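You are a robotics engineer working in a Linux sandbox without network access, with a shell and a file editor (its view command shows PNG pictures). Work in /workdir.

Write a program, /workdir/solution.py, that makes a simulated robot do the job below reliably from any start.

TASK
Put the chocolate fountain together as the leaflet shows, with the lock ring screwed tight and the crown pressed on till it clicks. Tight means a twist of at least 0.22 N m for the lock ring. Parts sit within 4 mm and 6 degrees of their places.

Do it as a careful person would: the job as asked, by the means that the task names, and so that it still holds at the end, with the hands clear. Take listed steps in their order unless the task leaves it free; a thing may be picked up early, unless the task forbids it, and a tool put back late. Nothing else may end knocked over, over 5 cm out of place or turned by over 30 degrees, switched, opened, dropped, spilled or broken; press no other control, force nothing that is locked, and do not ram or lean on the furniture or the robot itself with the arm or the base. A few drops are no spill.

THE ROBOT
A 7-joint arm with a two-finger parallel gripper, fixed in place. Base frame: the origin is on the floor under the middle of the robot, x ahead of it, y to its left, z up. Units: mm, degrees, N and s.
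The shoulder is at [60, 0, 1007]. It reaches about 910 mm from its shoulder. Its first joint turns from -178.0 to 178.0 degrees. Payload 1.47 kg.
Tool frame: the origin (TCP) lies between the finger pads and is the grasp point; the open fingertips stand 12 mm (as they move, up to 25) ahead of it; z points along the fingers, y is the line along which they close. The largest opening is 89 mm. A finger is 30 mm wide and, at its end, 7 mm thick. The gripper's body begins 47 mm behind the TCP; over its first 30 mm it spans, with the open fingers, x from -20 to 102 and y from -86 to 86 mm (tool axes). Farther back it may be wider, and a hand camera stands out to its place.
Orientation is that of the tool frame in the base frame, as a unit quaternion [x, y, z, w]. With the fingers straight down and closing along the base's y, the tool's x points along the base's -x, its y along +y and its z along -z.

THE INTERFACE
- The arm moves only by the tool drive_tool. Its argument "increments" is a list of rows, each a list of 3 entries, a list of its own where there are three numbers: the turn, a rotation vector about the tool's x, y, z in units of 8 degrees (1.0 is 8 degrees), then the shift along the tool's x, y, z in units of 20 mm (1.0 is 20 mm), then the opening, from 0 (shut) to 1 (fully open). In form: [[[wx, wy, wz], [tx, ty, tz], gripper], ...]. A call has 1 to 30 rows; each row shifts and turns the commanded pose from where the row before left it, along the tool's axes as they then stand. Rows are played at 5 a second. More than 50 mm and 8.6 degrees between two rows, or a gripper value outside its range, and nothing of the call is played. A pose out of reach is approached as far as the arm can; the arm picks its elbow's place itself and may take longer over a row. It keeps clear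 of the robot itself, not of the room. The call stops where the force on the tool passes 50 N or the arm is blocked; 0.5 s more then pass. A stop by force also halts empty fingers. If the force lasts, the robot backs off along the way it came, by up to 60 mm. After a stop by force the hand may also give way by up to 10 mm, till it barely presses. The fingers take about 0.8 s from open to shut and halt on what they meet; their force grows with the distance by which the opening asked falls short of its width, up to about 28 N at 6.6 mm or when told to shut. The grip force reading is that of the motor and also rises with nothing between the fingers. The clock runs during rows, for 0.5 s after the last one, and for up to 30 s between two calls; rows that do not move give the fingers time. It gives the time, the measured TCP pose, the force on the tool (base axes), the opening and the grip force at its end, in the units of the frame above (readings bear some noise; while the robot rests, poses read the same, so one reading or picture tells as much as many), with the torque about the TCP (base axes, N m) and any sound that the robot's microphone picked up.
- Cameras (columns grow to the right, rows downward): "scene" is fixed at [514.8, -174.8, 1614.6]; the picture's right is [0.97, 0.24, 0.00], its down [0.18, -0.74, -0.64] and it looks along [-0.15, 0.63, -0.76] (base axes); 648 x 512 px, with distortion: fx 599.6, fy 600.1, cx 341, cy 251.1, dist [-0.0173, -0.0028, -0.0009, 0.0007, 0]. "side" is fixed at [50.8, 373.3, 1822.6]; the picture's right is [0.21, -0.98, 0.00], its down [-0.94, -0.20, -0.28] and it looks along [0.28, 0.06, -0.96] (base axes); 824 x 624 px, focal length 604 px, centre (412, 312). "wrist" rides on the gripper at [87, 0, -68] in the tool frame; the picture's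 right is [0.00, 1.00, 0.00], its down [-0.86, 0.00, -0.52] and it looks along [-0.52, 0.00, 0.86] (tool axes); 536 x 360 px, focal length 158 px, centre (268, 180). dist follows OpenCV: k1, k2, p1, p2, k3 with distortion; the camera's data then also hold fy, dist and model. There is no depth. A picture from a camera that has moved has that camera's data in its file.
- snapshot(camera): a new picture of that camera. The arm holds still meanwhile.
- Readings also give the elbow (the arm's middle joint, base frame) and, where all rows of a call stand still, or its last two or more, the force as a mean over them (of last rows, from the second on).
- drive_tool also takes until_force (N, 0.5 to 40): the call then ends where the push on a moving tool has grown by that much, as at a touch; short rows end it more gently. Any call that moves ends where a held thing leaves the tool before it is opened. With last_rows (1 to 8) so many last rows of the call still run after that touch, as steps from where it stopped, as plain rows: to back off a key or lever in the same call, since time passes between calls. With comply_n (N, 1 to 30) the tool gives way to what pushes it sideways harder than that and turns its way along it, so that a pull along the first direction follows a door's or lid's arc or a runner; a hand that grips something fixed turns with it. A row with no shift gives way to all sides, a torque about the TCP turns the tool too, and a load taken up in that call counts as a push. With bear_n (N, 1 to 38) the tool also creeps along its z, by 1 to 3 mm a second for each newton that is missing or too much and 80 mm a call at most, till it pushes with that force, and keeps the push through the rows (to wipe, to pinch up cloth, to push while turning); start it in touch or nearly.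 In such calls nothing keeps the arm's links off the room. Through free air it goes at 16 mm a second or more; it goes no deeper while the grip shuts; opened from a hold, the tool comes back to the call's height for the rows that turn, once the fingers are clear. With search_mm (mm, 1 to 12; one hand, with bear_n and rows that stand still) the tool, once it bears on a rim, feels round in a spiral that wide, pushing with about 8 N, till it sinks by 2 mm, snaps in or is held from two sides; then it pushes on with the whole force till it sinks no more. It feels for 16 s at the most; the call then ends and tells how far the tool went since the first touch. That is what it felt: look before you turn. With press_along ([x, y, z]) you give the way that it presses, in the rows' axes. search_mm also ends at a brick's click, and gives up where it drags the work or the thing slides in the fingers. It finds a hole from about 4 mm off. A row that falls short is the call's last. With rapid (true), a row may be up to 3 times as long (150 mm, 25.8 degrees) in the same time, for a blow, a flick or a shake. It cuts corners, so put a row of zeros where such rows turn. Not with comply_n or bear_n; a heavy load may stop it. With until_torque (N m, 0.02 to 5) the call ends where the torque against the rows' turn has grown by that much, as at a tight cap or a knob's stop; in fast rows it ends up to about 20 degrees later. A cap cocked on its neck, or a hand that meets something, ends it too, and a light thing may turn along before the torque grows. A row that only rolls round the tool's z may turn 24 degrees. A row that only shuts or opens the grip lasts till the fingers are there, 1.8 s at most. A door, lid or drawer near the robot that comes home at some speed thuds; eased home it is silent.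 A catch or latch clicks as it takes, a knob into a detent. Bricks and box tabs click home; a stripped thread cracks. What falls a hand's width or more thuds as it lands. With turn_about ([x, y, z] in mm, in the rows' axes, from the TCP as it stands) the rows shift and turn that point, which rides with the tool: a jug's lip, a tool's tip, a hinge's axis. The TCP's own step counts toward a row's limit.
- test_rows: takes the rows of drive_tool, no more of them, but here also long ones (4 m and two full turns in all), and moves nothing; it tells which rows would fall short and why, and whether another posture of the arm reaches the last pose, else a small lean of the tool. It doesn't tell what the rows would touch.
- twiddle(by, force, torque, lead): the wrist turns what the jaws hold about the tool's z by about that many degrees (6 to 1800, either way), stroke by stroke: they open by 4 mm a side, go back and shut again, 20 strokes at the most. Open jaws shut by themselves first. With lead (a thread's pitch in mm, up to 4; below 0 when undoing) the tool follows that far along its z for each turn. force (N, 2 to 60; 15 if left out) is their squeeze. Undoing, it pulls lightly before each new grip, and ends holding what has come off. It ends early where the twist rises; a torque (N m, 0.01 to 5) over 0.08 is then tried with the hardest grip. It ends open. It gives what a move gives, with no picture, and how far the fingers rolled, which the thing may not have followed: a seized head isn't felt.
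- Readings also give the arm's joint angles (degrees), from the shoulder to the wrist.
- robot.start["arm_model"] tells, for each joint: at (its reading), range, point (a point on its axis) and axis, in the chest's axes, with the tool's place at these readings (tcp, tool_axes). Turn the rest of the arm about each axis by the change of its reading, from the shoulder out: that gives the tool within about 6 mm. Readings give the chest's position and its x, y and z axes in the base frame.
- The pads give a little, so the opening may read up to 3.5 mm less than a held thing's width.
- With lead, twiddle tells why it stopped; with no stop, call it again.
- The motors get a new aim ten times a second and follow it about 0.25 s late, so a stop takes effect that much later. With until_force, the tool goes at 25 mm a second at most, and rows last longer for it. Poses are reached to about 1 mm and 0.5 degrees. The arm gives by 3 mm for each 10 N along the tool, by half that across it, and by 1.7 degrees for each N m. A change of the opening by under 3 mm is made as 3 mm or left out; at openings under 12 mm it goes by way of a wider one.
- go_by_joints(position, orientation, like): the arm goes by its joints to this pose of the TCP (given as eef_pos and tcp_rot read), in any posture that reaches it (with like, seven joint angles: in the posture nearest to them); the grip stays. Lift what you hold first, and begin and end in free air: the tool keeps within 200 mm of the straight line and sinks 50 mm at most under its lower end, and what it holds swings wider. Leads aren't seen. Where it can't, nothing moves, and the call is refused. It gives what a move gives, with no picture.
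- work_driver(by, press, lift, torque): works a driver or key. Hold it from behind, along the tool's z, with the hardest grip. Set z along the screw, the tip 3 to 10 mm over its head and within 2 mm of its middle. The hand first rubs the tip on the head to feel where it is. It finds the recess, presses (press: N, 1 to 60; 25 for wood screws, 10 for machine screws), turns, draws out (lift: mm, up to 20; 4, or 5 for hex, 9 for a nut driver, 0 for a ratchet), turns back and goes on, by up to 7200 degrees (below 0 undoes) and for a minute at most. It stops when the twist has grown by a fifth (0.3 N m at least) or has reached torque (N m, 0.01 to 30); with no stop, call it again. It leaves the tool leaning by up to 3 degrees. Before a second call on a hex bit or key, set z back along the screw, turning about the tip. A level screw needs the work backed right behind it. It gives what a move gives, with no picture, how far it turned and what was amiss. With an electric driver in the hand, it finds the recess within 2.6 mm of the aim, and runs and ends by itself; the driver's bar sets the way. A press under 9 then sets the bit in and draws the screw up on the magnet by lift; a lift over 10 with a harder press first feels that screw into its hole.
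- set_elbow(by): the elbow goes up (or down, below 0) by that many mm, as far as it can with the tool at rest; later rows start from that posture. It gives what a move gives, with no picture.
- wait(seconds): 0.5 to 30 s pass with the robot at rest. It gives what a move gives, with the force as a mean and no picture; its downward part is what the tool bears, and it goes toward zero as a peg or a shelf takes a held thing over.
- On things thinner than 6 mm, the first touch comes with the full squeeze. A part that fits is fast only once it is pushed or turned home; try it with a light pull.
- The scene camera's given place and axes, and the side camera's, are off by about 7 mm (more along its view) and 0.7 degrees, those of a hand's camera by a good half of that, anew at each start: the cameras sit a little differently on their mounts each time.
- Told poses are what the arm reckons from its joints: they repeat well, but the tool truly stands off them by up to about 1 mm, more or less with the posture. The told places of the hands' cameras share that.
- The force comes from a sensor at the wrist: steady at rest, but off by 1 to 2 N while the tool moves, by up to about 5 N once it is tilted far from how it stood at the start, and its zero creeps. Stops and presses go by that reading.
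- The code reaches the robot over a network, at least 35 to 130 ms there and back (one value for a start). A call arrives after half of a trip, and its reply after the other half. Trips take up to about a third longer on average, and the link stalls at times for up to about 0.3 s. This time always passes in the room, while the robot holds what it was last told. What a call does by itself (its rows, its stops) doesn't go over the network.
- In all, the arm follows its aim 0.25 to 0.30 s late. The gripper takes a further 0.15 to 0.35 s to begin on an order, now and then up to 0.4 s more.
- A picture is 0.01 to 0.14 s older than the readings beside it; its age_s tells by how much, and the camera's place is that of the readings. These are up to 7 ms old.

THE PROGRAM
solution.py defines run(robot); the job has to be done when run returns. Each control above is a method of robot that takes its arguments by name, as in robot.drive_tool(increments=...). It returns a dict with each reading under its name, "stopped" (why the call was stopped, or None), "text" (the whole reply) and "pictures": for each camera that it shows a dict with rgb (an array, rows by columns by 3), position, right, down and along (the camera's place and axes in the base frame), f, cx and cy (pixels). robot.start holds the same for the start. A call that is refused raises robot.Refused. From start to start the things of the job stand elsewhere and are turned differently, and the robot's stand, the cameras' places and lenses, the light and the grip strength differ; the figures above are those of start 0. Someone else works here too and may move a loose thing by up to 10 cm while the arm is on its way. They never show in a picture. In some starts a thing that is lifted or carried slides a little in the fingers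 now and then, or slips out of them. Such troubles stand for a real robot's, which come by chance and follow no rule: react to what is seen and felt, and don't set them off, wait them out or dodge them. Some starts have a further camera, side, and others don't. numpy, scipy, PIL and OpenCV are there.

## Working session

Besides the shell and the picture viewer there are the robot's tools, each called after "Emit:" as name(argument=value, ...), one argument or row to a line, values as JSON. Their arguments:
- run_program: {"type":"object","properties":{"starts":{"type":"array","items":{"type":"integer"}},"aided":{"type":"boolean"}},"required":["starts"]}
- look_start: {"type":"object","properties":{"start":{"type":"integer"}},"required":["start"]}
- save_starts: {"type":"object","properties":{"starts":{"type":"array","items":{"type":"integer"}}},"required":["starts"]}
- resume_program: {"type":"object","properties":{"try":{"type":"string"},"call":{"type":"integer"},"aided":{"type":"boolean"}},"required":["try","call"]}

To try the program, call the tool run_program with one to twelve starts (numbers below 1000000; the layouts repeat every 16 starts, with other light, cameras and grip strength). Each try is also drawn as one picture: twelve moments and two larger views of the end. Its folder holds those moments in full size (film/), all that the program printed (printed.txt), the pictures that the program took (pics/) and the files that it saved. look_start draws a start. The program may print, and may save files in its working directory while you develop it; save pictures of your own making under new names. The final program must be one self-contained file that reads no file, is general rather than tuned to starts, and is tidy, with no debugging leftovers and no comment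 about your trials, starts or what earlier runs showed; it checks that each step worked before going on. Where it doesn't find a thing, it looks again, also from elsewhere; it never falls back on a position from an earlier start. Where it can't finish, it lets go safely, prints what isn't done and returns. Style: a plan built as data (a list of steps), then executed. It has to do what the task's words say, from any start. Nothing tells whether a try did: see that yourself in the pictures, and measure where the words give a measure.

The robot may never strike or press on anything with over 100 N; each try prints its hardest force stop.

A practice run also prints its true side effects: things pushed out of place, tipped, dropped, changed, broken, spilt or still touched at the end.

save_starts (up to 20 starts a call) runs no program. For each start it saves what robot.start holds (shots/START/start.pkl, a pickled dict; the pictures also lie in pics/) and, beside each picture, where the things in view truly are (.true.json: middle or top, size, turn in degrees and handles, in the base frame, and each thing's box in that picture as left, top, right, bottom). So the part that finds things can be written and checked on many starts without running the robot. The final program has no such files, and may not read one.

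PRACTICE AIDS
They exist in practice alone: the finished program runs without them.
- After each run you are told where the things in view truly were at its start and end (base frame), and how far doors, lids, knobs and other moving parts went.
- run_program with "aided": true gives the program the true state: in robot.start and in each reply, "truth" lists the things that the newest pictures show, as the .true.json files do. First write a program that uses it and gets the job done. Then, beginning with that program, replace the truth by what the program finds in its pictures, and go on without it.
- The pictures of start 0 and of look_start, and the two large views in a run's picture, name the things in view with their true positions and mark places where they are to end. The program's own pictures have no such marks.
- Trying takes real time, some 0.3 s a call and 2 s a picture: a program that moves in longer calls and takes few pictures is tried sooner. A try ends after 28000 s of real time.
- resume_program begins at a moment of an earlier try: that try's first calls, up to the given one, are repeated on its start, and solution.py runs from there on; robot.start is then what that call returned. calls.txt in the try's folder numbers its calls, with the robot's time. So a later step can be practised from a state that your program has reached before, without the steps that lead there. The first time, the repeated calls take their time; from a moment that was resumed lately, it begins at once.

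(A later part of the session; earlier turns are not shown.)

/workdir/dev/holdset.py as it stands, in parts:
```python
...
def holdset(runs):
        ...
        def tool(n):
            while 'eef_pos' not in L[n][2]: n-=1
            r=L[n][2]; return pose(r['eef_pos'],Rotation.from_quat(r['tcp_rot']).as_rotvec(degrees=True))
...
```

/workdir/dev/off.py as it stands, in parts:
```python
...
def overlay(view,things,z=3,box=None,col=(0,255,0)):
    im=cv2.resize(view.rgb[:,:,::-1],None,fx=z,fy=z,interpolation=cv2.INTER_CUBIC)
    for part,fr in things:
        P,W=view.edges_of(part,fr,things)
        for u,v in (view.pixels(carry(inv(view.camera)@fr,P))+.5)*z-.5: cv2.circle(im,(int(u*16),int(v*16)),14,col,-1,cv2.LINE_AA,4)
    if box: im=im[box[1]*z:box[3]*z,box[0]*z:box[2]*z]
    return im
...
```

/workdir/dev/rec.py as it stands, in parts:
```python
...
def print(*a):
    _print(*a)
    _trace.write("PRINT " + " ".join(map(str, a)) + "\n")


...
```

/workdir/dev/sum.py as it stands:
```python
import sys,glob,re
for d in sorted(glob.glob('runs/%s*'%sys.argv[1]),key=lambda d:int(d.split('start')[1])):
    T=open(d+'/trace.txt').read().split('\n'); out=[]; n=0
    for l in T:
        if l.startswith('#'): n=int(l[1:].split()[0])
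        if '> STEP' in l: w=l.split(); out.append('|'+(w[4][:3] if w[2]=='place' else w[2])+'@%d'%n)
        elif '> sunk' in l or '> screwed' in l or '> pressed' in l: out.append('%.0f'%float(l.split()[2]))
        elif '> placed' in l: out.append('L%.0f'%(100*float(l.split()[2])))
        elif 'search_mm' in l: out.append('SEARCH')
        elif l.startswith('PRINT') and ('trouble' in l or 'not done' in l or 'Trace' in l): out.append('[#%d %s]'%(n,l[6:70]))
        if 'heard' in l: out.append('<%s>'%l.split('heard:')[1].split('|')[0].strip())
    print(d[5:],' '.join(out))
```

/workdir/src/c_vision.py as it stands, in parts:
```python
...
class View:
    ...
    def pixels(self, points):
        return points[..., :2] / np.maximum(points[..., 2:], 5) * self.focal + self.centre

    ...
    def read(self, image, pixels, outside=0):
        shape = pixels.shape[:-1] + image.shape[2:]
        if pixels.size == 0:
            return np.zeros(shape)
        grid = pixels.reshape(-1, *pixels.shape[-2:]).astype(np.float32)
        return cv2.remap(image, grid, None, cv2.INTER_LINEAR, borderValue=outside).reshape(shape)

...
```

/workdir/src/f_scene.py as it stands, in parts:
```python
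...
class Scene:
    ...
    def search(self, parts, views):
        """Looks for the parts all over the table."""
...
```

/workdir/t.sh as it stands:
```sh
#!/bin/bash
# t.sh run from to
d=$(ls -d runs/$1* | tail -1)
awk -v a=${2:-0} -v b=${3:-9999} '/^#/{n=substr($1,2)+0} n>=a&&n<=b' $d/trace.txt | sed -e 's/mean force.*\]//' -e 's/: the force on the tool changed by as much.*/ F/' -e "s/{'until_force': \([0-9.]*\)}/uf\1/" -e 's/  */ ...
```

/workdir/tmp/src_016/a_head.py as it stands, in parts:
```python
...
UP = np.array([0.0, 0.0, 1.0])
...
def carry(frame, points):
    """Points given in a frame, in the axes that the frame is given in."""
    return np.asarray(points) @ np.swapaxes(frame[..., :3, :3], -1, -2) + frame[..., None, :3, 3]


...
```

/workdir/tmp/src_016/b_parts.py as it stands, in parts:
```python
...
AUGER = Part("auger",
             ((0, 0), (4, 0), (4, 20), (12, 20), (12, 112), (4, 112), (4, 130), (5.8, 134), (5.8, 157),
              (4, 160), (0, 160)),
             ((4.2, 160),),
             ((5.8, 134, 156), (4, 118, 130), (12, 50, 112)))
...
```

Emit:
run_program(
  starts=[4,6,8,10,11,12,13,14,15],
  aided=true,
)

```text
start 4: the program ran to its end; ended at 619 s after 329 calls; force stops 0; side effects: none; picture: runs/017_start4/film.png
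truly, at the start (base frame, mm): chocolate fountain base middle [443.0, 514.0, 804.0], turned -67.0 degrees; fountain basin middle [240.0, 756.0, 782.0], turned -62.0 degrees; fountain tower middle [80.0, 677.0, 828.0], turned -45.0 degrees; auger middle [610.0, 430.0, 841.0], turned -41.0 degrees; large fountain tier middle [682.0, 338.0, 777.0], turned -41.0 degrees; medium fountain tier middle [587.0, 214.0, 777.0], turned -41.0 degrees; small fountain tier middle [522.0, 321.0, 777.0], turned -41.0 degrees; lock ring middle [196.0, 561.0, 769.0], turned -45.0 degrees; fountain crown middle [138.0, 619.0, 774.0], turned -45.0 degrees; fountain basin tray middle [216.0, 696.0, 763.0], turned -45.0 degrees
truly, at the end (base frame, mm): chocolate fountain base middle [443.0, 514.0, 804.0], turned -68.0 degrees; fountain basin middle [443.0, 515.0, 834.0], turned -83.0 degrees; fountain tower middle [443.0, 515.0, 900.0], turned -83.0 degrees; auger middle [443.0, 515.0, 917.0], turned -27.0 degrees; large fountain tier middle [443.0, 515.0, 869.0], turned 10.0 degrees; medium fountain tier middle [443.0, 515.0, 901.0], turned -7.0 degrees; small fountain tier middle [443.0, 515.0, 933.0], turned -38.0 degrees; lock ring middle [443.0, 515.0, 825.0], turned -73.0 degrees; fountain crown middle [443.0, 515.0, 970.0], turned -74.0 degrees; chocolate fountain leaflet middle [643.0, 714.0, 888.0], turned -45.0 degrees; fountain tier tray middle [601.0, 306.0, 778.0], turned -41.0 degrees; fountain basin tray middle [216.0, 696.0, 763.0], turned -45.0 degrees
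lock ring tightened with 0.32 N m
trouble: stopped in row 9: the held thing left the tool; the commanded pose is now the measured one
trouble: stopped in row 4: the held thing left the tool; the commanded pose is now the measured one
the crown clicked
the fountain is put together

start 6: the program ran to its end; ended at 579 s after 298 calls; force stops 0; side effects: none; picture: runs/017_start6/film.png
truly, at the start (base frame, mm): chocolate fountain base middle [464.0, 359.0, 804.0], turned 145.0 degrees; fountain basin middle [279.0, 640.0, 782.0], turned 113.0 degrees; fountain tower middle [111.0, 578.0, 828.0], turned -46.0 degrees; auger middle [683.0, 267.0, 841.0], turned -40.0 degrees; large fountain tier middle [757.0, 176.0, 777.0], turned -40.0 degrees; medium fountain tier middle [664.0, 50.0, 777.0], turned -40.0 degrees; small fountain tier middle [597.0, 156.0, 777.0], turned -40.0 degrees; lock ring middle [225.0, 459.0, 769.0], turned -46.0 degrees; fountain crown middle [168.0, 518.0, 774.0], turned -46.0 degrees; fountain tier tray middle [676.0, 142.0, 778.0], turned -40.0 degrees
truly, at the end (base frame, mm): chocolate fountain base middle [463.0, 359.0, 804.0], turned 143.0 degrees; fountain basin middle [463.0, 360.0, 834.0], turned 59.0 degrees; fountain tower middle [463.0, 360.0, 900.0], turned -94.0 degrees; auger middle [463.0, 360.0, 917.0], turned -25.0 degrees; large fountain tier middle [464.0, 360.0, 869.0], turned -43.0 degrees; medium fountain tier middle [464.0, 359.0, 901.0], turned -3.0 degrees; small fountain tier middle [464.0, 360.0, 933.0], turned 14.0 degrees; lock ring middle [463.0, 359.0, 825.0], turned -82.0 degrees; fountain crown middle [463.0, 360.0, 970.0], turned -83.0 degrees; chocolate fountain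 leaflet middle [681.0, 604.0, 888.0], turned -45.0 degrees; fountain tier tray middle [676.0, 142.0, 778.0], turned -40.0 degrees; fountain basin tray middle [247.0, 594.0, 763.0], turned -46.0 degrees
lock ring tightened with 0.63 N m
trouble: stopped in row 9: the held thing left the tool; the commanded pose is now the measured one
the crown clicked
the fountain is put together

start 8: the program ran to its end; ended at 525 s after 265 calls; force stops 0; side effects: none; picture: runs/017_start8/film.png
truly, at the start (base frame, mm): chocolate fountain base middle [398.0, 344.0, 804.0], turned -112.0 degrees; fountain basin middle [221.0, 611.0, 782.0], turned -142.0 degrees; fountain tower middle [98.0, 533.0, 828.0], turned -44.0 degrees; auger middle [635.0, 275.0, 841.0], turned -45.0 degrees; large fountain tier middle [700.0, 178.0, 777.0], turned -45.0 degrees; medium fountain tier middle [597.0, 61.0, 777.0], turned -45.0 degrees; small fountain tier middle [539.0, 173.0, 777.0], turned -45.0 degrees; lock ring middle [216.0, 419.0, 769.0], turned -44.0 degrees; fountain crown middle [157.0, 476.0, 774.0], turned -44.0 degrees; fountain basin tray middle [234.0, 555.0, 763.0], turned -44.0 degrees
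truly, at the end (base frame, mm): chocolate fountain base middle [398.0, 344.0, 804.0], turned -114.0 degrees; fountain basin middle [397.0, 343.0, 834.0], turned -147.0 degrees; fountain tower middle [398.0, 344.0, 900.0], turned -76.0 degrees; auger middle [398.0, 344.0, 917.0], turned -23.0 degrees; large fountain tier middle [397.0, 345.0, 869.0], turned 15.0 degrees; medium fountain tier middle [399.0, 345.0, 901.0], turned -7.0 degrees; small fountain tier middle [398.0, 344.0, 933.0], turned -19.0 degrees; lock ring middle [398.0, 344.0, 825.0], turned -75.0 degrees; fountain crown middle [398.0, 344.0, 970.0], turned -77.0 degrees; chocolate fountain leaflet middle [643.0, 573.0, 888.0], turned -45.0 degrees; fountain basin tray middle [234.0, 555.0, 763.0], turned -44.0 degrees; fountain tier tray middle [617.0, 152.0, 778.0], turned -45.0 degrees
lock ring tightened with 0.65 N m
the crown clicked
the fountain is put together

start 10: the program ran to its end; ended at 514 s after 267 calls; force stops 0; side effects: none; picture: runs/017_start10/film.png
truly, at the start (base frame, mm): chocolate fountain base middle [323.0, 526.0, 804.0], turned -179.0 degrees; fountain basin middle [137.0, 768.0, 782.0], turned -145.0 degrees; fountain tower middle [9.0, 677.0, 828.0], turned -45.0 degrees; auger middle [593.0, 423.0, 841.0], turned -53.0 degrees; large fountain tier middle [644.0, 318.0, 777.0], turned -53.0 degrees; medium fountain tier middle [526.0, 216.0, 777.0], turned -53.0 degrees; small fountain tier middle [484.0, 335.0, 777.0], turned -53.0 degrees; lock ring middle [125.0, 561.0, 769.0], turned -45.0 degrees; fountain crown middle [67.0, 619.0, 774.0], turned -45.0 degrees; fountain basin tray middle [145.0, 697.0, 763.0], turned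 -45.0 degrees
truly, at the end (base frame, mm): chocolate fountain base middle [322.0, 526.0, 804.0], turned -179.0 degrees; fountain basin middle [322.0, 526.0, 834.0], turned 171.0 degrees; fountain tower middle [322.0, 526.0, 900.0], turned -77.0 degrees; auger middle [323.0, 526.0, 917.0], turned -24.0 degrees; large fountain tier middle [322.0, 527.0, 869.0], turned -3.0 degrees; medium fountain tier middle [323.0, 526.0, 901.0], turned -30.0 degrees; small fountain tier middle [322.0, 527.0, 933.0], turned -43.0 degrees; lock ring middle [322.0, 526.0, 825.0], turned -68.0 degrees; fountain crown middle [322.0, 526.0, 970.0], turned -70.0 degrees; chocolate fountain leaflet middle [573.0, 714.0, 888.0], turned -45.0 degrees; fountain basin tray middle [145.0, 697.0, 763.0], turned -45.0 degrees; fountain tier tray middle [558.0, 303.0, 778.0], turned -53.0 degrees
lock ring tightened with 0.34 N m
the crown clicked
the fountain is put together

start 11: the program ran to its end; ended at 570 s after 300 calls; force stops 0; side effects: none; picture: runs/017_start11/film.png
truly, at the start (base frame, mm): chocolate fountain base middle [332.0, 354.0, 804.0], turned -174.0 degrees; fountain basin middle [200.0, 543.0, 782.0], turned 136.0 degrees; fountain tower middle [14.0, 547.0, 828.0], turned -48.0 degrees; auger middle [546.0, 266.0, 841.0], turned -34.0 degrees; large fountain tier middle [629.0, 183.0, 777.0], turned -34.0 degrees; medium fountain tier middle [549.0, 48.0, 777.0], turned -34.0 degrees; small fountain tier middle [472.0, 147.0, 777.0], turned -34.0 degrees; lock ring middle [123.0, 425.0, 769.0], turned -48.0 degrees; fountain crown middle [68.0, 486.0, 774.0], turned -48.0 degrees; fountain basin tray middle [150.0, 559.0, 763.0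], turned -48.0 degrees
truly, at the end (base frame, mm): chocolate fountain base middle [332.0, 354.0, 804.0], turned -175.0 degrees; fountain basin middle [333.0, 354.0, 834.0], turned 137.0 degrees; fountain tower middle [332.0, 353.0, 900.0], turned -115.0 degrees; auger middle [332.0, 353.0, 917.0], turned -11.0 degrees; large fountain tier middle [332.0, 354.0, 869.0], turned 16.0 degrees; medium fountain tier middle [332.0, 354.0, 901.0], turned 13.0 degrees; small fountain tier middle [333.0, 354.0, 933.0], turned -2.0 degrees; lock ring middle [332.0, 354.0, 825.0], turned -83.0 degrees; fountain crown middle [332.0, 353.0, 970.0], turned -73.0 degrees; chocolate fountain leaflet middle [568.0, 562.0, 888.0], turned -43.0 degrees; fountain basin tray middle [150.0, 559.0, 763.0], turned -48.0 degrees; fountain tier tray middle [552.0, 141.0, 778.0], turned -34.0 degrees
lock ring tightened with 0.56 N m
trouble: the crown is not where it was
the crown clicked
the fountain is put together

start 12: the program ran to its end; ended at 595 s after 298 calls; force stops 0; side effects: none; picture: runs/017_start12/film.png
truly, at the start (base frame, mm): chocolate fountain base middle [493.0, -66.0, 804.0], turned 50.0 degrees; fountain basin middle [493.0, 276.0, 782.0], turned -86.0 degrees; fountain tower middle [324.0, 347.0, 828.0], turned -86.0 degrees; auger middle [554.0, -269.0, 841.0], turned -90.0 degrees; large fountain tier middle [532.0, -384.0, 777.0], turned -90.0 degrees; medium fountain tier middle [376.0, -394.0, 777.0], turned -90.0 degrees; small fountain tier middle [414.0, -274.0, 777.0], turned -90.0 degrees; lock ring middle [334.0, 183.0, 769.0], turned -86.0 degrees; fountain crown middle [329.0, 265.0, 774.0], turned -86.0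 degrees; fountain tier tray middle [454.0, -344.0, 778.0], turned -90.0 degrees
truly, at the end (base frame, mm): chocolate fountain base middle [492.0, -65.0, 804.0], turned 50.0 degrees; fountain basin middle [493.0, -66.0, 834.0], turned -103.0 degrees; fountain tower middle [493.0, -66.0, 900.0], turned -148.0 degrees; auger middle [491.0, -65.0, 917.0], turned -70.0 degrees; large fountain tier middle [493.0, -66.0, 869.0], turned -42.0 degrees; medium fountain tier middle [493.0, -66.0, 901.0], turned -33.0 degrees; small fountain tier middle [493.0, -66.0, 933.0], turned -61.0 degrees; lock ring middle [492.0, -65.0, 825.0], turned -109.0 degrees; fountain crown middle [493.0, -66.0, 970.0], turned -139.0 degrees; chocolate fountain leaflet middle [761.0, -53.0, 888.0], turned -90.0 degrees; fountain tier tray middle [454.0, -344.0, 778.0], turned -90.0 degrees; fountain basin tray middle [438.0, 272.0, 763.0], turned -86.0 degrees
lock ring tightened with 0.54 N m
trouble: stopped in row 5: the held thing left the tool; the commanded pose is now the measured one
the crown clicked
the fountain is put together

start 13: the program ran to its end; ended at 538 s after 267 calls; force stops 0; side effects: none; picture: runs/017_start13/film.png
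truly, at the start (base frame, mm): chocolate fountain base middle [377.0, 487.0, 804.0], turned -83.0 degrees; fountain basin middle [163.0, 689.0, 782.0], turned -48.0 degrees; fountain tower middle [-15.0, 641.0, 828.0], turned -48.0 degrees; auger middle [567.0, 350.0, 841.0], turned -43.0 degrees; large fountain tier middle [636.0, 255.0, 777.0], turned -43.0 degrees; medium fountain tier middle [537.0, 134.0, 777.0], turned -43.0 degrees; small fountain tier middle [475.0, 244.0, 777.0], turned -43.0 degrees; lock ring middle [94.0, 518.0, 769.0], turned -48.0 degrees; fountain crown middle [40.0, 579.0, 774.0], turned -48.0 degrees; fountain basin tray middle [122.0, 653.0, 763.0], turned -48.0 degrees
truly, at the end (base frame, mm): chocolate fountain base middle [377.0, 488.0, 804.0], turned -84.0 degrees; fountain basin middle [378.0, 488.0, 834.0], turned -99.0 degrees; fountain tower middle [378.0, 488.0, 900.0], turned -87.0 degrees; auger middle [378.0, 488.0, 917.0], turned -20.0 degrees; large fountain tier middle [377.0, 488.0, 869.0], turned -10.0 degrees; medium fountain tier middle [378.0, 489.0, 901.0], turned -17.0 degrees; small fountain tier middle [377.0, 489.0, 933.0], turned -32.0 degrees; lock ring middle [378.0, 488.0, 825.0], turned -83.0 degrees; fountain crown middle [378.0, 488.0, 970.0], turned -83.0 degrees; chocolate fountain leaflet middle [573.0, 643.0, 888.0], turned -45.0 degrees; fountain basin tray middle [122.0, 653.0, 763.0], turned -48.0 degrees; fountain tier tray middle [554.0, 226.0, 778.0], turned -43.0 degrees
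lock ring tightened with 0.35 N m
the crown clicked
the fountain is put together

start 14: the program ran to its end; ended at 518 s after 266 calls; force stops 0; side effects: none; picture: runs/017_start14/film.png
truly, at the start (base frame, mm): chocolate fountain base middle [378.0, 461.0, 804.0], turned -80.0 degrees; fountain basin middle [169.0, 684.0, 782.0], turned -55.0 degrees; fountain tower middle [-13.0, 658.0, 828.0], turned -55.0 degrees; auger middle [556.0, 357.0, 841.0], turned -43.0 degrees; large fountain tier middle [625.0, 262.0, 777.0], turned -43.0 degrees; medium fountain tier middle [525.0, 142.0, 777.0], turned -43.0 degrees; small fountain tier middle [464.0, 252.0, 777.0], turned -43.0 degrees; lock ring middle [80.0, 522.0, 769.0], turned -55.0 degrees; fountain crown middle [33.0, 590.0, 774.0], turned -55.0 degrees; fountain tier tray middle [542.0, 233.0, 778.0], turned -43.0 degrees
truly, at the end (base frame, mm): chocolate fountain base middle [377.0, 461.0, 804.0], turned -82.0 degrees; fountain basin middle [378.0, 462.0, 834.0], turned -108.0 degrees; fountain tower middle [377.0, 461.0, 900.0], turned -121.0 degrees; auger middle [377.0, 461.0, 917.0], turned -24.0 degrees; large fountain tier middle [377.0, 461.0, 869.0], turned 2.0 degrees; medium fountain tier middle [378.0, 461.0, 901.0], turned -5.0 degrees; small fountain tier middle [377.0, 461.0, 933.0], turned -35.0 degrees; lock ring middle [378.0, 461.0, 825.0], turned -96.0 degrees; fountain crown middle [377.0, 461.0, 970.0], turned -93.0 degrees; chocolate fountain leaflet middle [573.0, 643.0, 888.0], turned -45.0 degrees; fountain tier tray middle [542.0, 233.0, 778.0], turned -43.0 degrees; fountain basin tray middle [124.0, 652.0, 763.0], turned -55.0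 degrees
lock ring tightened with 0.67 N m
the crown clicked
the fountain is put together

start 15: the program ran to its end; ended at 577 s after 311 calls; force stops 0; side effects: none; picture: runs/017_start15/film.png
truly, at the start (base frame, mm): chocolate fountain base middle [374.0, 549.0, 804.0], turned -24.0 degrees; fountain basin middle [211.0, 707.0, 782.0], turned 139.0 degrees; fountain tower middle [18.0, 676.0, 828.0], turned -47.0 degrees; auger middle [592.0, 417.0, 841.0], turned -53.0 degrees; large fountain tier middle [644.0, 312.0, 777.0], turned -53.0 degrees; medium fountain tier middle [526.0, 210.0, 777.0], turned -53.0 degrees; small fountain tier middle [483.0, 328.0, 777.0], turned -53.0 degrees; lock ring middle [129.0, 555.0, 769.0], turned -47.0 degrees; fountain crown middle [74.0, 616.0, 774.0], turned -47.0 degrees; fountain basin tray middle [155.0, 690.0, 763.0], turned -47.0 degrees
truly, at the end (base frame, mm): chocolate fountain base middle [373.0, 549.0, 804.0], turned -26.0 degrees; fountain basin middle [373.0, 550.0, 834.0], turned 120.0 degrees; fountain tower middle [374.0, 549.0, 900.0], turned -83.0 degrees; auger middle [374.0, 550.0, 917.0], turned -37.0 degrees; large fountain tier middle [374.0, 550.0, 869.0], turned -6.0 degrees; medium fountain tier middle [374.0, 550.0, 901.0], turned -32.0 degrees; small fountain tier middle [374.0, 550.0, 933.0], turned -45.0 degrees; lock ring middle [374.0, 550.0, 825.0], turned -77.0 degrees; fountain crown middle [374.0, 549.0, 970.0], turned -83.0 degrees; chocolate fountain leaflet middle [576.0, 708.0, 888.0], turned -46.0 degrees; fountain basin tray middle [155.0, 690.0, 763.0], turned -47.0 degrees; fountain tier tray middle [557.0, 297.0, 778.0],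 turned -53.0 degrees
lock ring tightened with 0.42 N m
trouble: stopped in row 5: the held thing left the tool; the commanded pose is now the measured one
the crown clicked
the fountain is put together
```

```bash
cd /workdir && sed -i 's/l\[6:70\]/re.sub("stopped in row|trouble:|;.*| on the tool.*","",l[6:90])/' dev/sum.py && python3 dev/sum.py 017 | cut -c1-330; for s in 4 6 12 15; do grep -B2 -A9 "the held thing left.*" runs/017_start$s/trace.txt | grep "^#" | grep "left the\|snap  {" | cut -c1-150; echo; done; python3 dev/slides.py 017 | grep -v " basin moved \[.*[01]\.\] tilt" | cut -c1-110
```

```text
017_start4 |bas@19 2 L65 |loc@43 2 L35 |screw@67 0 |tow@106 -1 L34 |aug@130 -14 L41 |lar@155 <thud> [#167   9: the held thing left the tool] -0 L57 |med@213 [#225   4: the held thing left the tool] -0 L30 |sma@272 1 L24 |cro@296 -1 L32 |press@320 1 2 <snap> 1
017_start6 |bas@19 2 L63 |loc@43 -0 L40 |screw@67 0 |tow@107 -1 L36 |aug@131 1 L17 |lar@156 -0 L46 |med@183 0 L18 |sma@210 <thud> [#222   9: the held thing left the tool] 1 L24 |cro@265 -0 L26 |press@289 2 2 <snap> 1
017_start8 |bas@19 0 L50 |loc@43 -0 L39 |screw@67 0 |tow@105 0 L34 |aug@129 0 L18 |lar@154 -1 L44 |med@181 0 L34 |sma@208 1 L28 |cro@232 -0 L30 |press@256 2 2 <snap> -1
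017_start10 |bas@19 2 L66 |loc@43 0 L45 |screw@67 0 |tow@107 -3 L32 |aug@131 5 L39 |lar@156 -1 L55 |med@183 0 L25 |sma@210 2 L26 |cro@234 -0 L29 |press@258 2 2 <snap> 1
017_start11 |bas@19 1 L56 |loc@43 1 L48 |screw@67 0 |tow@114 -0 L34 |aug@138 -1 L33 |lar@163 -0 L57 |med@190 0 L31 |sma@217 1 L25 |cro@241 [#247  the crown is not where it was] -0 L34 |press@291 2 2 <snap> 1
017_start12 |bas@19 1 L59 |loc@43 0 L58 |screw@67 -0 |tow@107 -0 L44 |aug@131 -0 L41 |lar@156 [#166   5: the held thing left the tool] -0 L63 |med@213 0 L42 |sma@240 1 L27 |cro@264 -0 L34 |press@288 2 2 2 <snap> 1
017_start13 |bas@19 1 L58 |loc@43 0 L50 |screw@67 -0 |tow@106 -2 L38 |aug@130 -1 L33 |lar@155 -0 L56 |med@182 0 L38 |sma@209 1 L27 |cro@233 -0 L29 |press@257 2 3 1 <snap> -0
017_start14 |bas@19 1 L71 |loc@43 0 L49 |screw@67 0 |tow@106 -2 L36 |aug@130 -0 L43 |lar@155 -0 L57 |med@182 0 L29 |sma@209 1 L31 |cro@233 0 L34 |press@257 2 2 <snap> 1
017_start15 |bas@19 1 L61 |loc@43 0 L50 |screw@67 -1 |tow@121 [#131   5: the held thing left the tool] 1 L28 |aug@175 2 L36 |lar@200 -1 L57 |med@227 -0 L29 |sma@254 1 L29 |cro@278 -0 L33 |press@302 2 2 <snap> 1
#166 snap  {'large  tier': ([682.0, 339.0], 806.0, -41.0, 0)}
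#167 drive n9  t335.5 p[682.5, 326.4, 1062.3] F[0.1, -0.1, -0.2] T[0.06, 0.0, 0.0] w33.1 g1.5 heard: thud | stopped in row 9: the held thing left the 
#170 snap  {'large  tier': ([682.0, 336.0], 761.0, -30.0, 0)}
#224 snap  {'medium  tier': ([587.0, 214.0], 806.0, -41.0, 0)}
#225 drive n9  t440.4 p[590.0, 207.1, 963.7] F[-0.3, 0.1, -0.4] T[0.03, -0.01, -0.03] w26.1 g1.3 stopped in row 4: the held thing left the tool; the c
#229 snap  {'medium  tier': ([589.0, 214.0], 761.0, -39.0, 0)}

#221 snap  {'small  tier': ([597.0, 156.0], 806.0, -40.0, 0)}
#222 drive n9  t446.2 p[593.0, 161.3, 1065.4] F[2.1, 1.2, 1.4] T[0.0, 0.33, -0.23] w28.9 g1.0 heard: thud | stopped in row 9: the held thing left the 
#225 snap  {'small  tier': ([580.0, 150.0], 761.0, -14.0, 0)}

#166 drive n7 {'until_force': 6} t353.6 p[522.7, -392.5, 845.3] F[-1.1, 0.3, -0.1] T[-0.01, -0.09, -0.11] w40.9 g0.3 stopped in row 5: the held thing 
#170 snap  {'large  tier': ([533.0, -385.0], 761.0, -88.0, 0)}

#131 drive n7 {'until_force': 6} t269.0 p[25.1, 675.6, 933.2] F[0.1, 0.3, 0.1] T[-0.03, 0.0, 0.02] w0.0 g18.8 stopped in row 5: the held thing left th
#135 snap  {'tower': ([19.0, 676.0], 761.0, -49.0, 0)}

runs/017_start10
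   #125 tower moved [1. 0. 1.] tilt 0 (rigid 0) est err [ 1. -0. -3.] lean 0.14
runs/017_start11
runs/017_start12
runs/017_start13

runs/017_start14
runs/017_start15
   #166 tower moved [-0. -1. -4.] tilt 0 (rigid 0) est err [1. 1. 4.] lean 0.17
   #169 tower moved [ 0. -1. -3.] tilt 0 (rigid 0) est err [1. 1. 2.] lean 0.3
   #172 tower moved [-0. -1. -4.] tilt 0 (rigid 0) est err [1. 1. 2.] lean 0.24
runs/017_start4
   #141 auger moved [-1.  0. -1.] tilt 0 (rigid 0) est err [ 0.  1. -9.] lean 0.0
   #145 auger moved [-1.  0. -0.] tilt 0 (rigid 0) est err [-0.  1. -9.] lean 0.29
   #148 auger moved [-1.  0. -1.] tilt 0 (rigid 0) est err [-0.  1. -9.] lean 0.22
   #152 auger moved [-1.  0.  0.] tilt 0 (rigid 0) est err [ -0.   1. -15.] lean 0.22
runs/017_start6

runs/017_start8
   #120 tower moved [ 3.  0. -1.] tilt 0 (rigid 0) est err [ 0. -0.  0.] lean 0.36
   #123 tower moved [ 3. -0. -1.] tilt 0 (rigid 0) est err [-0.  0.  1.] lean 0.24
   #126 tower moved [ 3. -1. -1.] tilt 0 (rigid 0) est err [0. 1. 0.] lean 0.13
```

```bash
cd /workdir && for s in 017_start4 017_start6 017_start12 017_start15; do grep -B3 -A3 "drive.*the held thing left.*" runs/$s/trace.txt | grep "^#" | grep -v snap | sed 's/; the commanded.*//' | cut -c1-190; echo; done; W=150 ./t.sh 017_start15 105 122
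```

```text
#165 drive n7 {'until_force': 6} t333.1 p[681.3, 327.0, 850.3] F[-0.2, 0.1, -0.8] T[0.01, -0.01, -0.03] w51.9 g27.7 
#167 drive n9  t335.5 p[682.5, 326.4, 1062.3] F[0.1, -0.1, -0.2] T[0.06, 0.0, 0.0] w33.1 g1.5 heard: thud | stopped in row 9: the held thing left the tool
#168 drive n1  t337.4 p[682.6, 326.4, 1062.5] F[0.0, -0.1, -0.1] T[0.04, 0.0, -0.01] w88.9 g0.1 
#169 drive n18  t341.6 p[480.0, 161.7, 1057.7] F[-0.1, 0.4, 0.2] T[-0.03, -0.01, -0.02] w88.9 g0.1 
#223 drive n7 {'until_force': 6} t439.0 p[590.0, 206.4, 852.7] F[0.0, 0.1, -0.9] T[0.05, 0.02, -0.01] w46.0 g27.5 
#225 drive n9  t440.4 p[590.0, 207.1, 963.7] F[-0.3, 0.1, -0.4] T[0.03, -0.01, -0.03] w26.1 g1.3 stopped in row 4: the held thing left the tool
#226 drive n7  t442.4 p[590.0, 206.8, 1052.9] F[0.0, 0.1, -0.4] T[0.04, 0.03, 0.0] w0.0 g22.9 
#227 drive n1  t444.3 p[590.0, 206.8, 1052.6] F[-0.1, 0.1, -0.4] T[0.04, 0.02, -0.01] w88.9 g0.0 

#220 drive n7 {'until_force': 6} t443.7 p[592.6, 160.3, 853.6] F[2.2, 1.3, 1.1] T[-0.01, 0.34, -0.24] w40.2 g27.9 
#222 drive n9  t446.2 p[593.0, 161.3, 1065.4] F[2.1, 1.2, 1.4] T[0.0, 0.33, -0.23] w28.9 g1.0 heard: thud | stopped in row 9: the held thing left the tool
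#223 drive n1  t448.2 p[593.0, 161.5, 1065.6] F[2.1, 1.2, 1.5] T[0.0, 0.31, -0.22] w88.9 g0.0 
#224 drive n8  t450.5 p[509.3, 14.7, 1056.9] F[1.6, 0.8, 0.8] T[-0.05, 0.24, -0.11] w88.9 g0.1 

#165 drive n1  t351.6 p[523.2, -392.1, 805.9] F[-1.1, 0.0, 0.4] T[-0.06, -0.07, -0.1] w51.7 g27.5 
#166 drive n7 {'until_force': 6} t353.6 p[522.7, -392.5, 845.3] F[-1.1, 0.3, -0.1] T[-0.01, -0.09, -0.11] w40.9 g0.3 stopped in row 5: the held thing left the tool
#167 drive n13  t356.9 p[522.9, -393.0, 1052.5] F[-1.0, 0.3, 0.1] T[-0.03, -0.05, -0.09] w0.0 g18.4 
#168 drive n1  t358.7 p[522.9, -392.9, 1052.3] F[-1.0, 0.1, 0.0] T[-0.01, -0.07, -0.07] w88.7 g0.1 

#130 drive n1  t266.8 p[24.8, 676.0, 892.8] F[-0.6, -0.1, 0.4] T[0.01, -0.01, 0.01] w31.2 g27.9 
#131 drive n7 {'until_force': 6} t269.0 p[25.1, 675.6, 933.2] F[0.1, 0.3, 0.1] T[-0.03, 0.0, 0.02] w0.0 g18.8 stopped in row 5: the held thing left the tool
#132 drive n5  t270.6 p[24.8, 675.5, 976.9] F[-0.1, 0.2, 0.5] T[-0.02, -0.04, 0.0] w0.0 g18.9 
#133 drive n1  t272.3 p[24.7, 675.5, 976.7] F[-0.3, 0.3, 0.4] T[-0.04, -0.07, 0.0] w88.9 g0.1 

#105 drive n1 {'bear_n': 4} t233.3 p[375.1,549.3,847.3] F[-0.5,0.2,2.5] T[0.05,-0.24,0.28] w53.2 g26.3 
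#106 drive n1 {'bear_n': 4} t234.1 p[375.0,549.5,847.2] F[-1.0,-0.1,4.3] T[-0.04,-0.06,0.25] w52.8 g26.5 
#107 drive n1 {'bear_n': 4} t234.9 p[375.1,549.1,847.2] F[0.1,2.0,2.9] T[-0.07,0.21,0.17] w52.8 g25.9 
#108 drive n1 {'bear_n': 4} t235.7 p[375.1,549.1,847.2] F[-1.0,0.0,4.8] T[-0.04,0.0,0.21] w52.4 g24.7 
#109 drive n1 {'bear_n': 4} t236.4 p[375.1,549.0,847.1] F[0.2,0.7,4.4] T[-0.2,0.49,0.38] w52.4 g24.9 
#110 drive n1 {'bear_n': 4} t237.2 p[375.1,549.1,847.0] F[-2.0,-0.4,4.8] T[0.09,-0.53,0.29] w52.4 g24.9 
#111 drive n1 {'bear_n': 4} t238.0 p[375.1,549.2,846.9] F[-1.2,0.8,2.8] T[0.16,-0.6,0.26] w52.4 g24.6 
#112 drive n1 {'bear_n': 4} t238.8 p[375.1,549.3,846.8] F[1.5,1.6,2.9] T[-0.15,0.31,0.44] w52.4 g25.1 
#113 drive n1 t240.2 p[375.2,548.9,845.5] F[-0.1,0.5,0.6] T[-0.06,-0.02,0.0] w66.4 g0.2 
#114 drive n3 t242.1 p[375.0,548.7,845.0] F[-0.1,0.5,0.5] T[-0.06,-0.01,0.01] w66.4 g0.1 
#115 drive n1 t243.8 p[375.3,548.9,845.1] F[-1.1,-0.9,0.9] T[0.25,-0.37,0.07] w53.9 g27.4 
#116 drive n30 {'until_torque': 0.15} t244.7 p[375.1,548.9,844.8] F[0.2,1.5,0.7] T[-0.46,0.43,-0.11] w53.9 g28.0 stopped in row 2: the torque grew by 
#117 drive n1 {'bear_n': 4} t245.4 p[375.0,548.9,844.7] F[-0.7,-0.1,1.2] T[0.27,-0.37,0.16] w53.9 g27.7 
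#118 drive n1 {'bear_n': 4} t246.2 p[375.0,549.0,844.6] F[-0.3,-0.6,3.4] T[-0.12,0.1,0.4] w53.9 g27.8 
#119 drive n1 {'bear_n': 4} t247.0 p[374.9,549.0,844.5] F[-1.1,-1.2,3.4] T[0.17,-0.31,0.43] w53.9 g28.1 
PRINT lock ring tightened with 0.42 N m
 > screwed -0.77
#120 drive n1 t249.2 p[374.9,549.3,843.7] F[-0.1,0.4,0.5] T[-0.04,-0.01,0.01] w78.1 g0.0 
#121 drive n9 t251.6 p[375.3,549.7,976.3] F[-0.3,0.4,0.3] T[-0.05,-0.05,0.0] w78.1 g0.0 
 > STEP place the tower
 > route tower 2 50.0 50.0 2.05 [61. 23. -8. 91. 23. 57. -67.]
#122 test every row is in reach {'base': ([373.0,549.0],755.0,-26.0,0),'basin': ([373.0,550.0],813.0,120.0,0),'lock ring': ([374.0,550.0],817.0,-77.0,
```

```bash
cd /workdir && cat > dev/tight.py <<'EOF'
import sys,glob,re
for d in sorted(sum([glob.glob('runs/%s*'%a) for a in sys.argv[1:]],[])):
    T=open(d+'/trace.txt').read()
    if 'STEP screw' not in T: continue
    seg=T.split('STEP screw')[1].split('STEP')[0]; out=[]
    for l in seg.split('\n'):
        m=re.search(r'T\[(.*?)\] w(\S+)',l)
        if not m: continue
        tz=float(m[1].split(',')[2])
        if 'until_torque' in l: out.append(('|%d!'%round(tz*100)+'(w%s)'%m[2]) if 'stopped' in l else '.')
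        elif 'bear_n' in l: out.append('%d'%round(tz*100))
    print(d[5:],' '.join(out))
EOF
python3 dev/tight.py 016 017; W=150 ./t.sh 017_start15 97 104
```

```text
016_start0 . . . . . . . |-45!(w53.6) -11 56 56
016_start1 . . . . . . . |-13!(w52.5) 23 23 17 43 55
016_start2 . . . . . . . |-3!(w52.7) 2 0 14 22 23 32 29 52 44
016_start3 . . . . . . . |-39!(w53.5) -14 39 67
016_start4 . . . . . . . |-14!(w51.9) 13 21 12 27 45 54
016_start5 . . . . . . . |2!(w52.4) 12 7 44 59
016_start7 . . . . . . . |-3!(w53.1) -4 13 21 21 20 20 33 32
017_start10 . . . . . . . |-7!(w53.6) -3 27 33 34
017_start11 . . . . . . . |-4!(w53.1) 2 19 26 35 29 26 19 22 19 44 57
017_start12 . . . . . . . |-4!(w52.4) 7 15 51 55
017_start13 . . . . . . . |-22!(w54.1) -12 37 35
017_start14 . . . . . . . |-22!(w52.5) 24 66 69
017_start15 . . . . . . . |-4!(w53.2) -3 23 15 28 25 17 21 38 29 26 44 |-11!(w53.9) 16 40 43
017_start4 . . . . . . . |-22!(w52.3) 18 40 31
017_start6 . . . . . . . |-3!(w51.9) 6 13 55 62
017_start8 . . . . . . . |-25!(w52.8) 46 65
#97 drive n30 {'until_torque': 0.15} t222.4 p[374.9,548.9,847.3] F[-0.3,0.2,0.5] T[0.0,-0.11,0.01] w53.7 g28.0 
#98 drive n1 t223.6 p[374.8,548.9,847.3] F[-0.3,0.3,0.6] T[-0.03,-0.05,0.01] w65.6 g0.0 
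#99 drive n7 t225.6 p[375.3,549.1,847.5] F[0.2,-0.1,0.4] T[0.03,0.01,0.01] w65.6 g0.0 
#100 drive n1 t227.9 p[375.1,549.1,847.9] F[0.2,0.8,0.2] T[-0.09,0.02,0.0] w53.7 g28.2 
#101 drive n30 {'until_torque': 0.15} t230.2 p[375.0,549.2,847.6] F[-1.8,-1.1,1.9] T[-0.01,-0.23,-0.04] w53.2 g26.6 stopped in row 9: the torque grew 
#102 drive n1 {'bear_n': 4} t230.9 p[375.1,549.2,847.5] F[-1.3,-0.9,1.7] T[0.13,-0.52,-0.03] w53.2 g27.0 
#103 drive n1 {'bear_n': 4} t231.7 p[375.0,549.2,847.4] F[-1.6,-1.8,4.9] T[-0.09,0.01,0.23] w53.2 g26.7 
#104 drive n1 {'bear_n': 4} t232.5 p[375.1,549.1,847.3] F[-0.3,-0.3,3.1] T[0.05,-0.15,0.15] w53.2 g26.4 
```

```bash
cd /workdir && cat > tmp/b2.py <<'EOF'
exec(open('/workdir/dev/holdset.py').read())
seqs=[s for s in holdset(['016','017']) if s['step'].part is AUGER]
ims=[]
for s in seqs[::2]:
    for k in (0,1):
        n,view,t,others=s['shots'][k]
        held=view.tool@s['ih']
        c=view.pixels(carry(inv(view.camera)@held,[140*UP]))[0].round().astype(int)
        z=5; im=overlay(view,[(AUGER,held)],z)
        ims.append(im[(c[1]-38)*z:(c[1]+24)*z,(c[0]-15)*z:(c[0]+15)*z])
cv2.imwrite('tmp/a.png',np.vstack([np.hstack(ims[0::2]),np.hstack(ims[1::2])]))
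EOF
python3 tmp/b2.py
```

```text
(no output)
```

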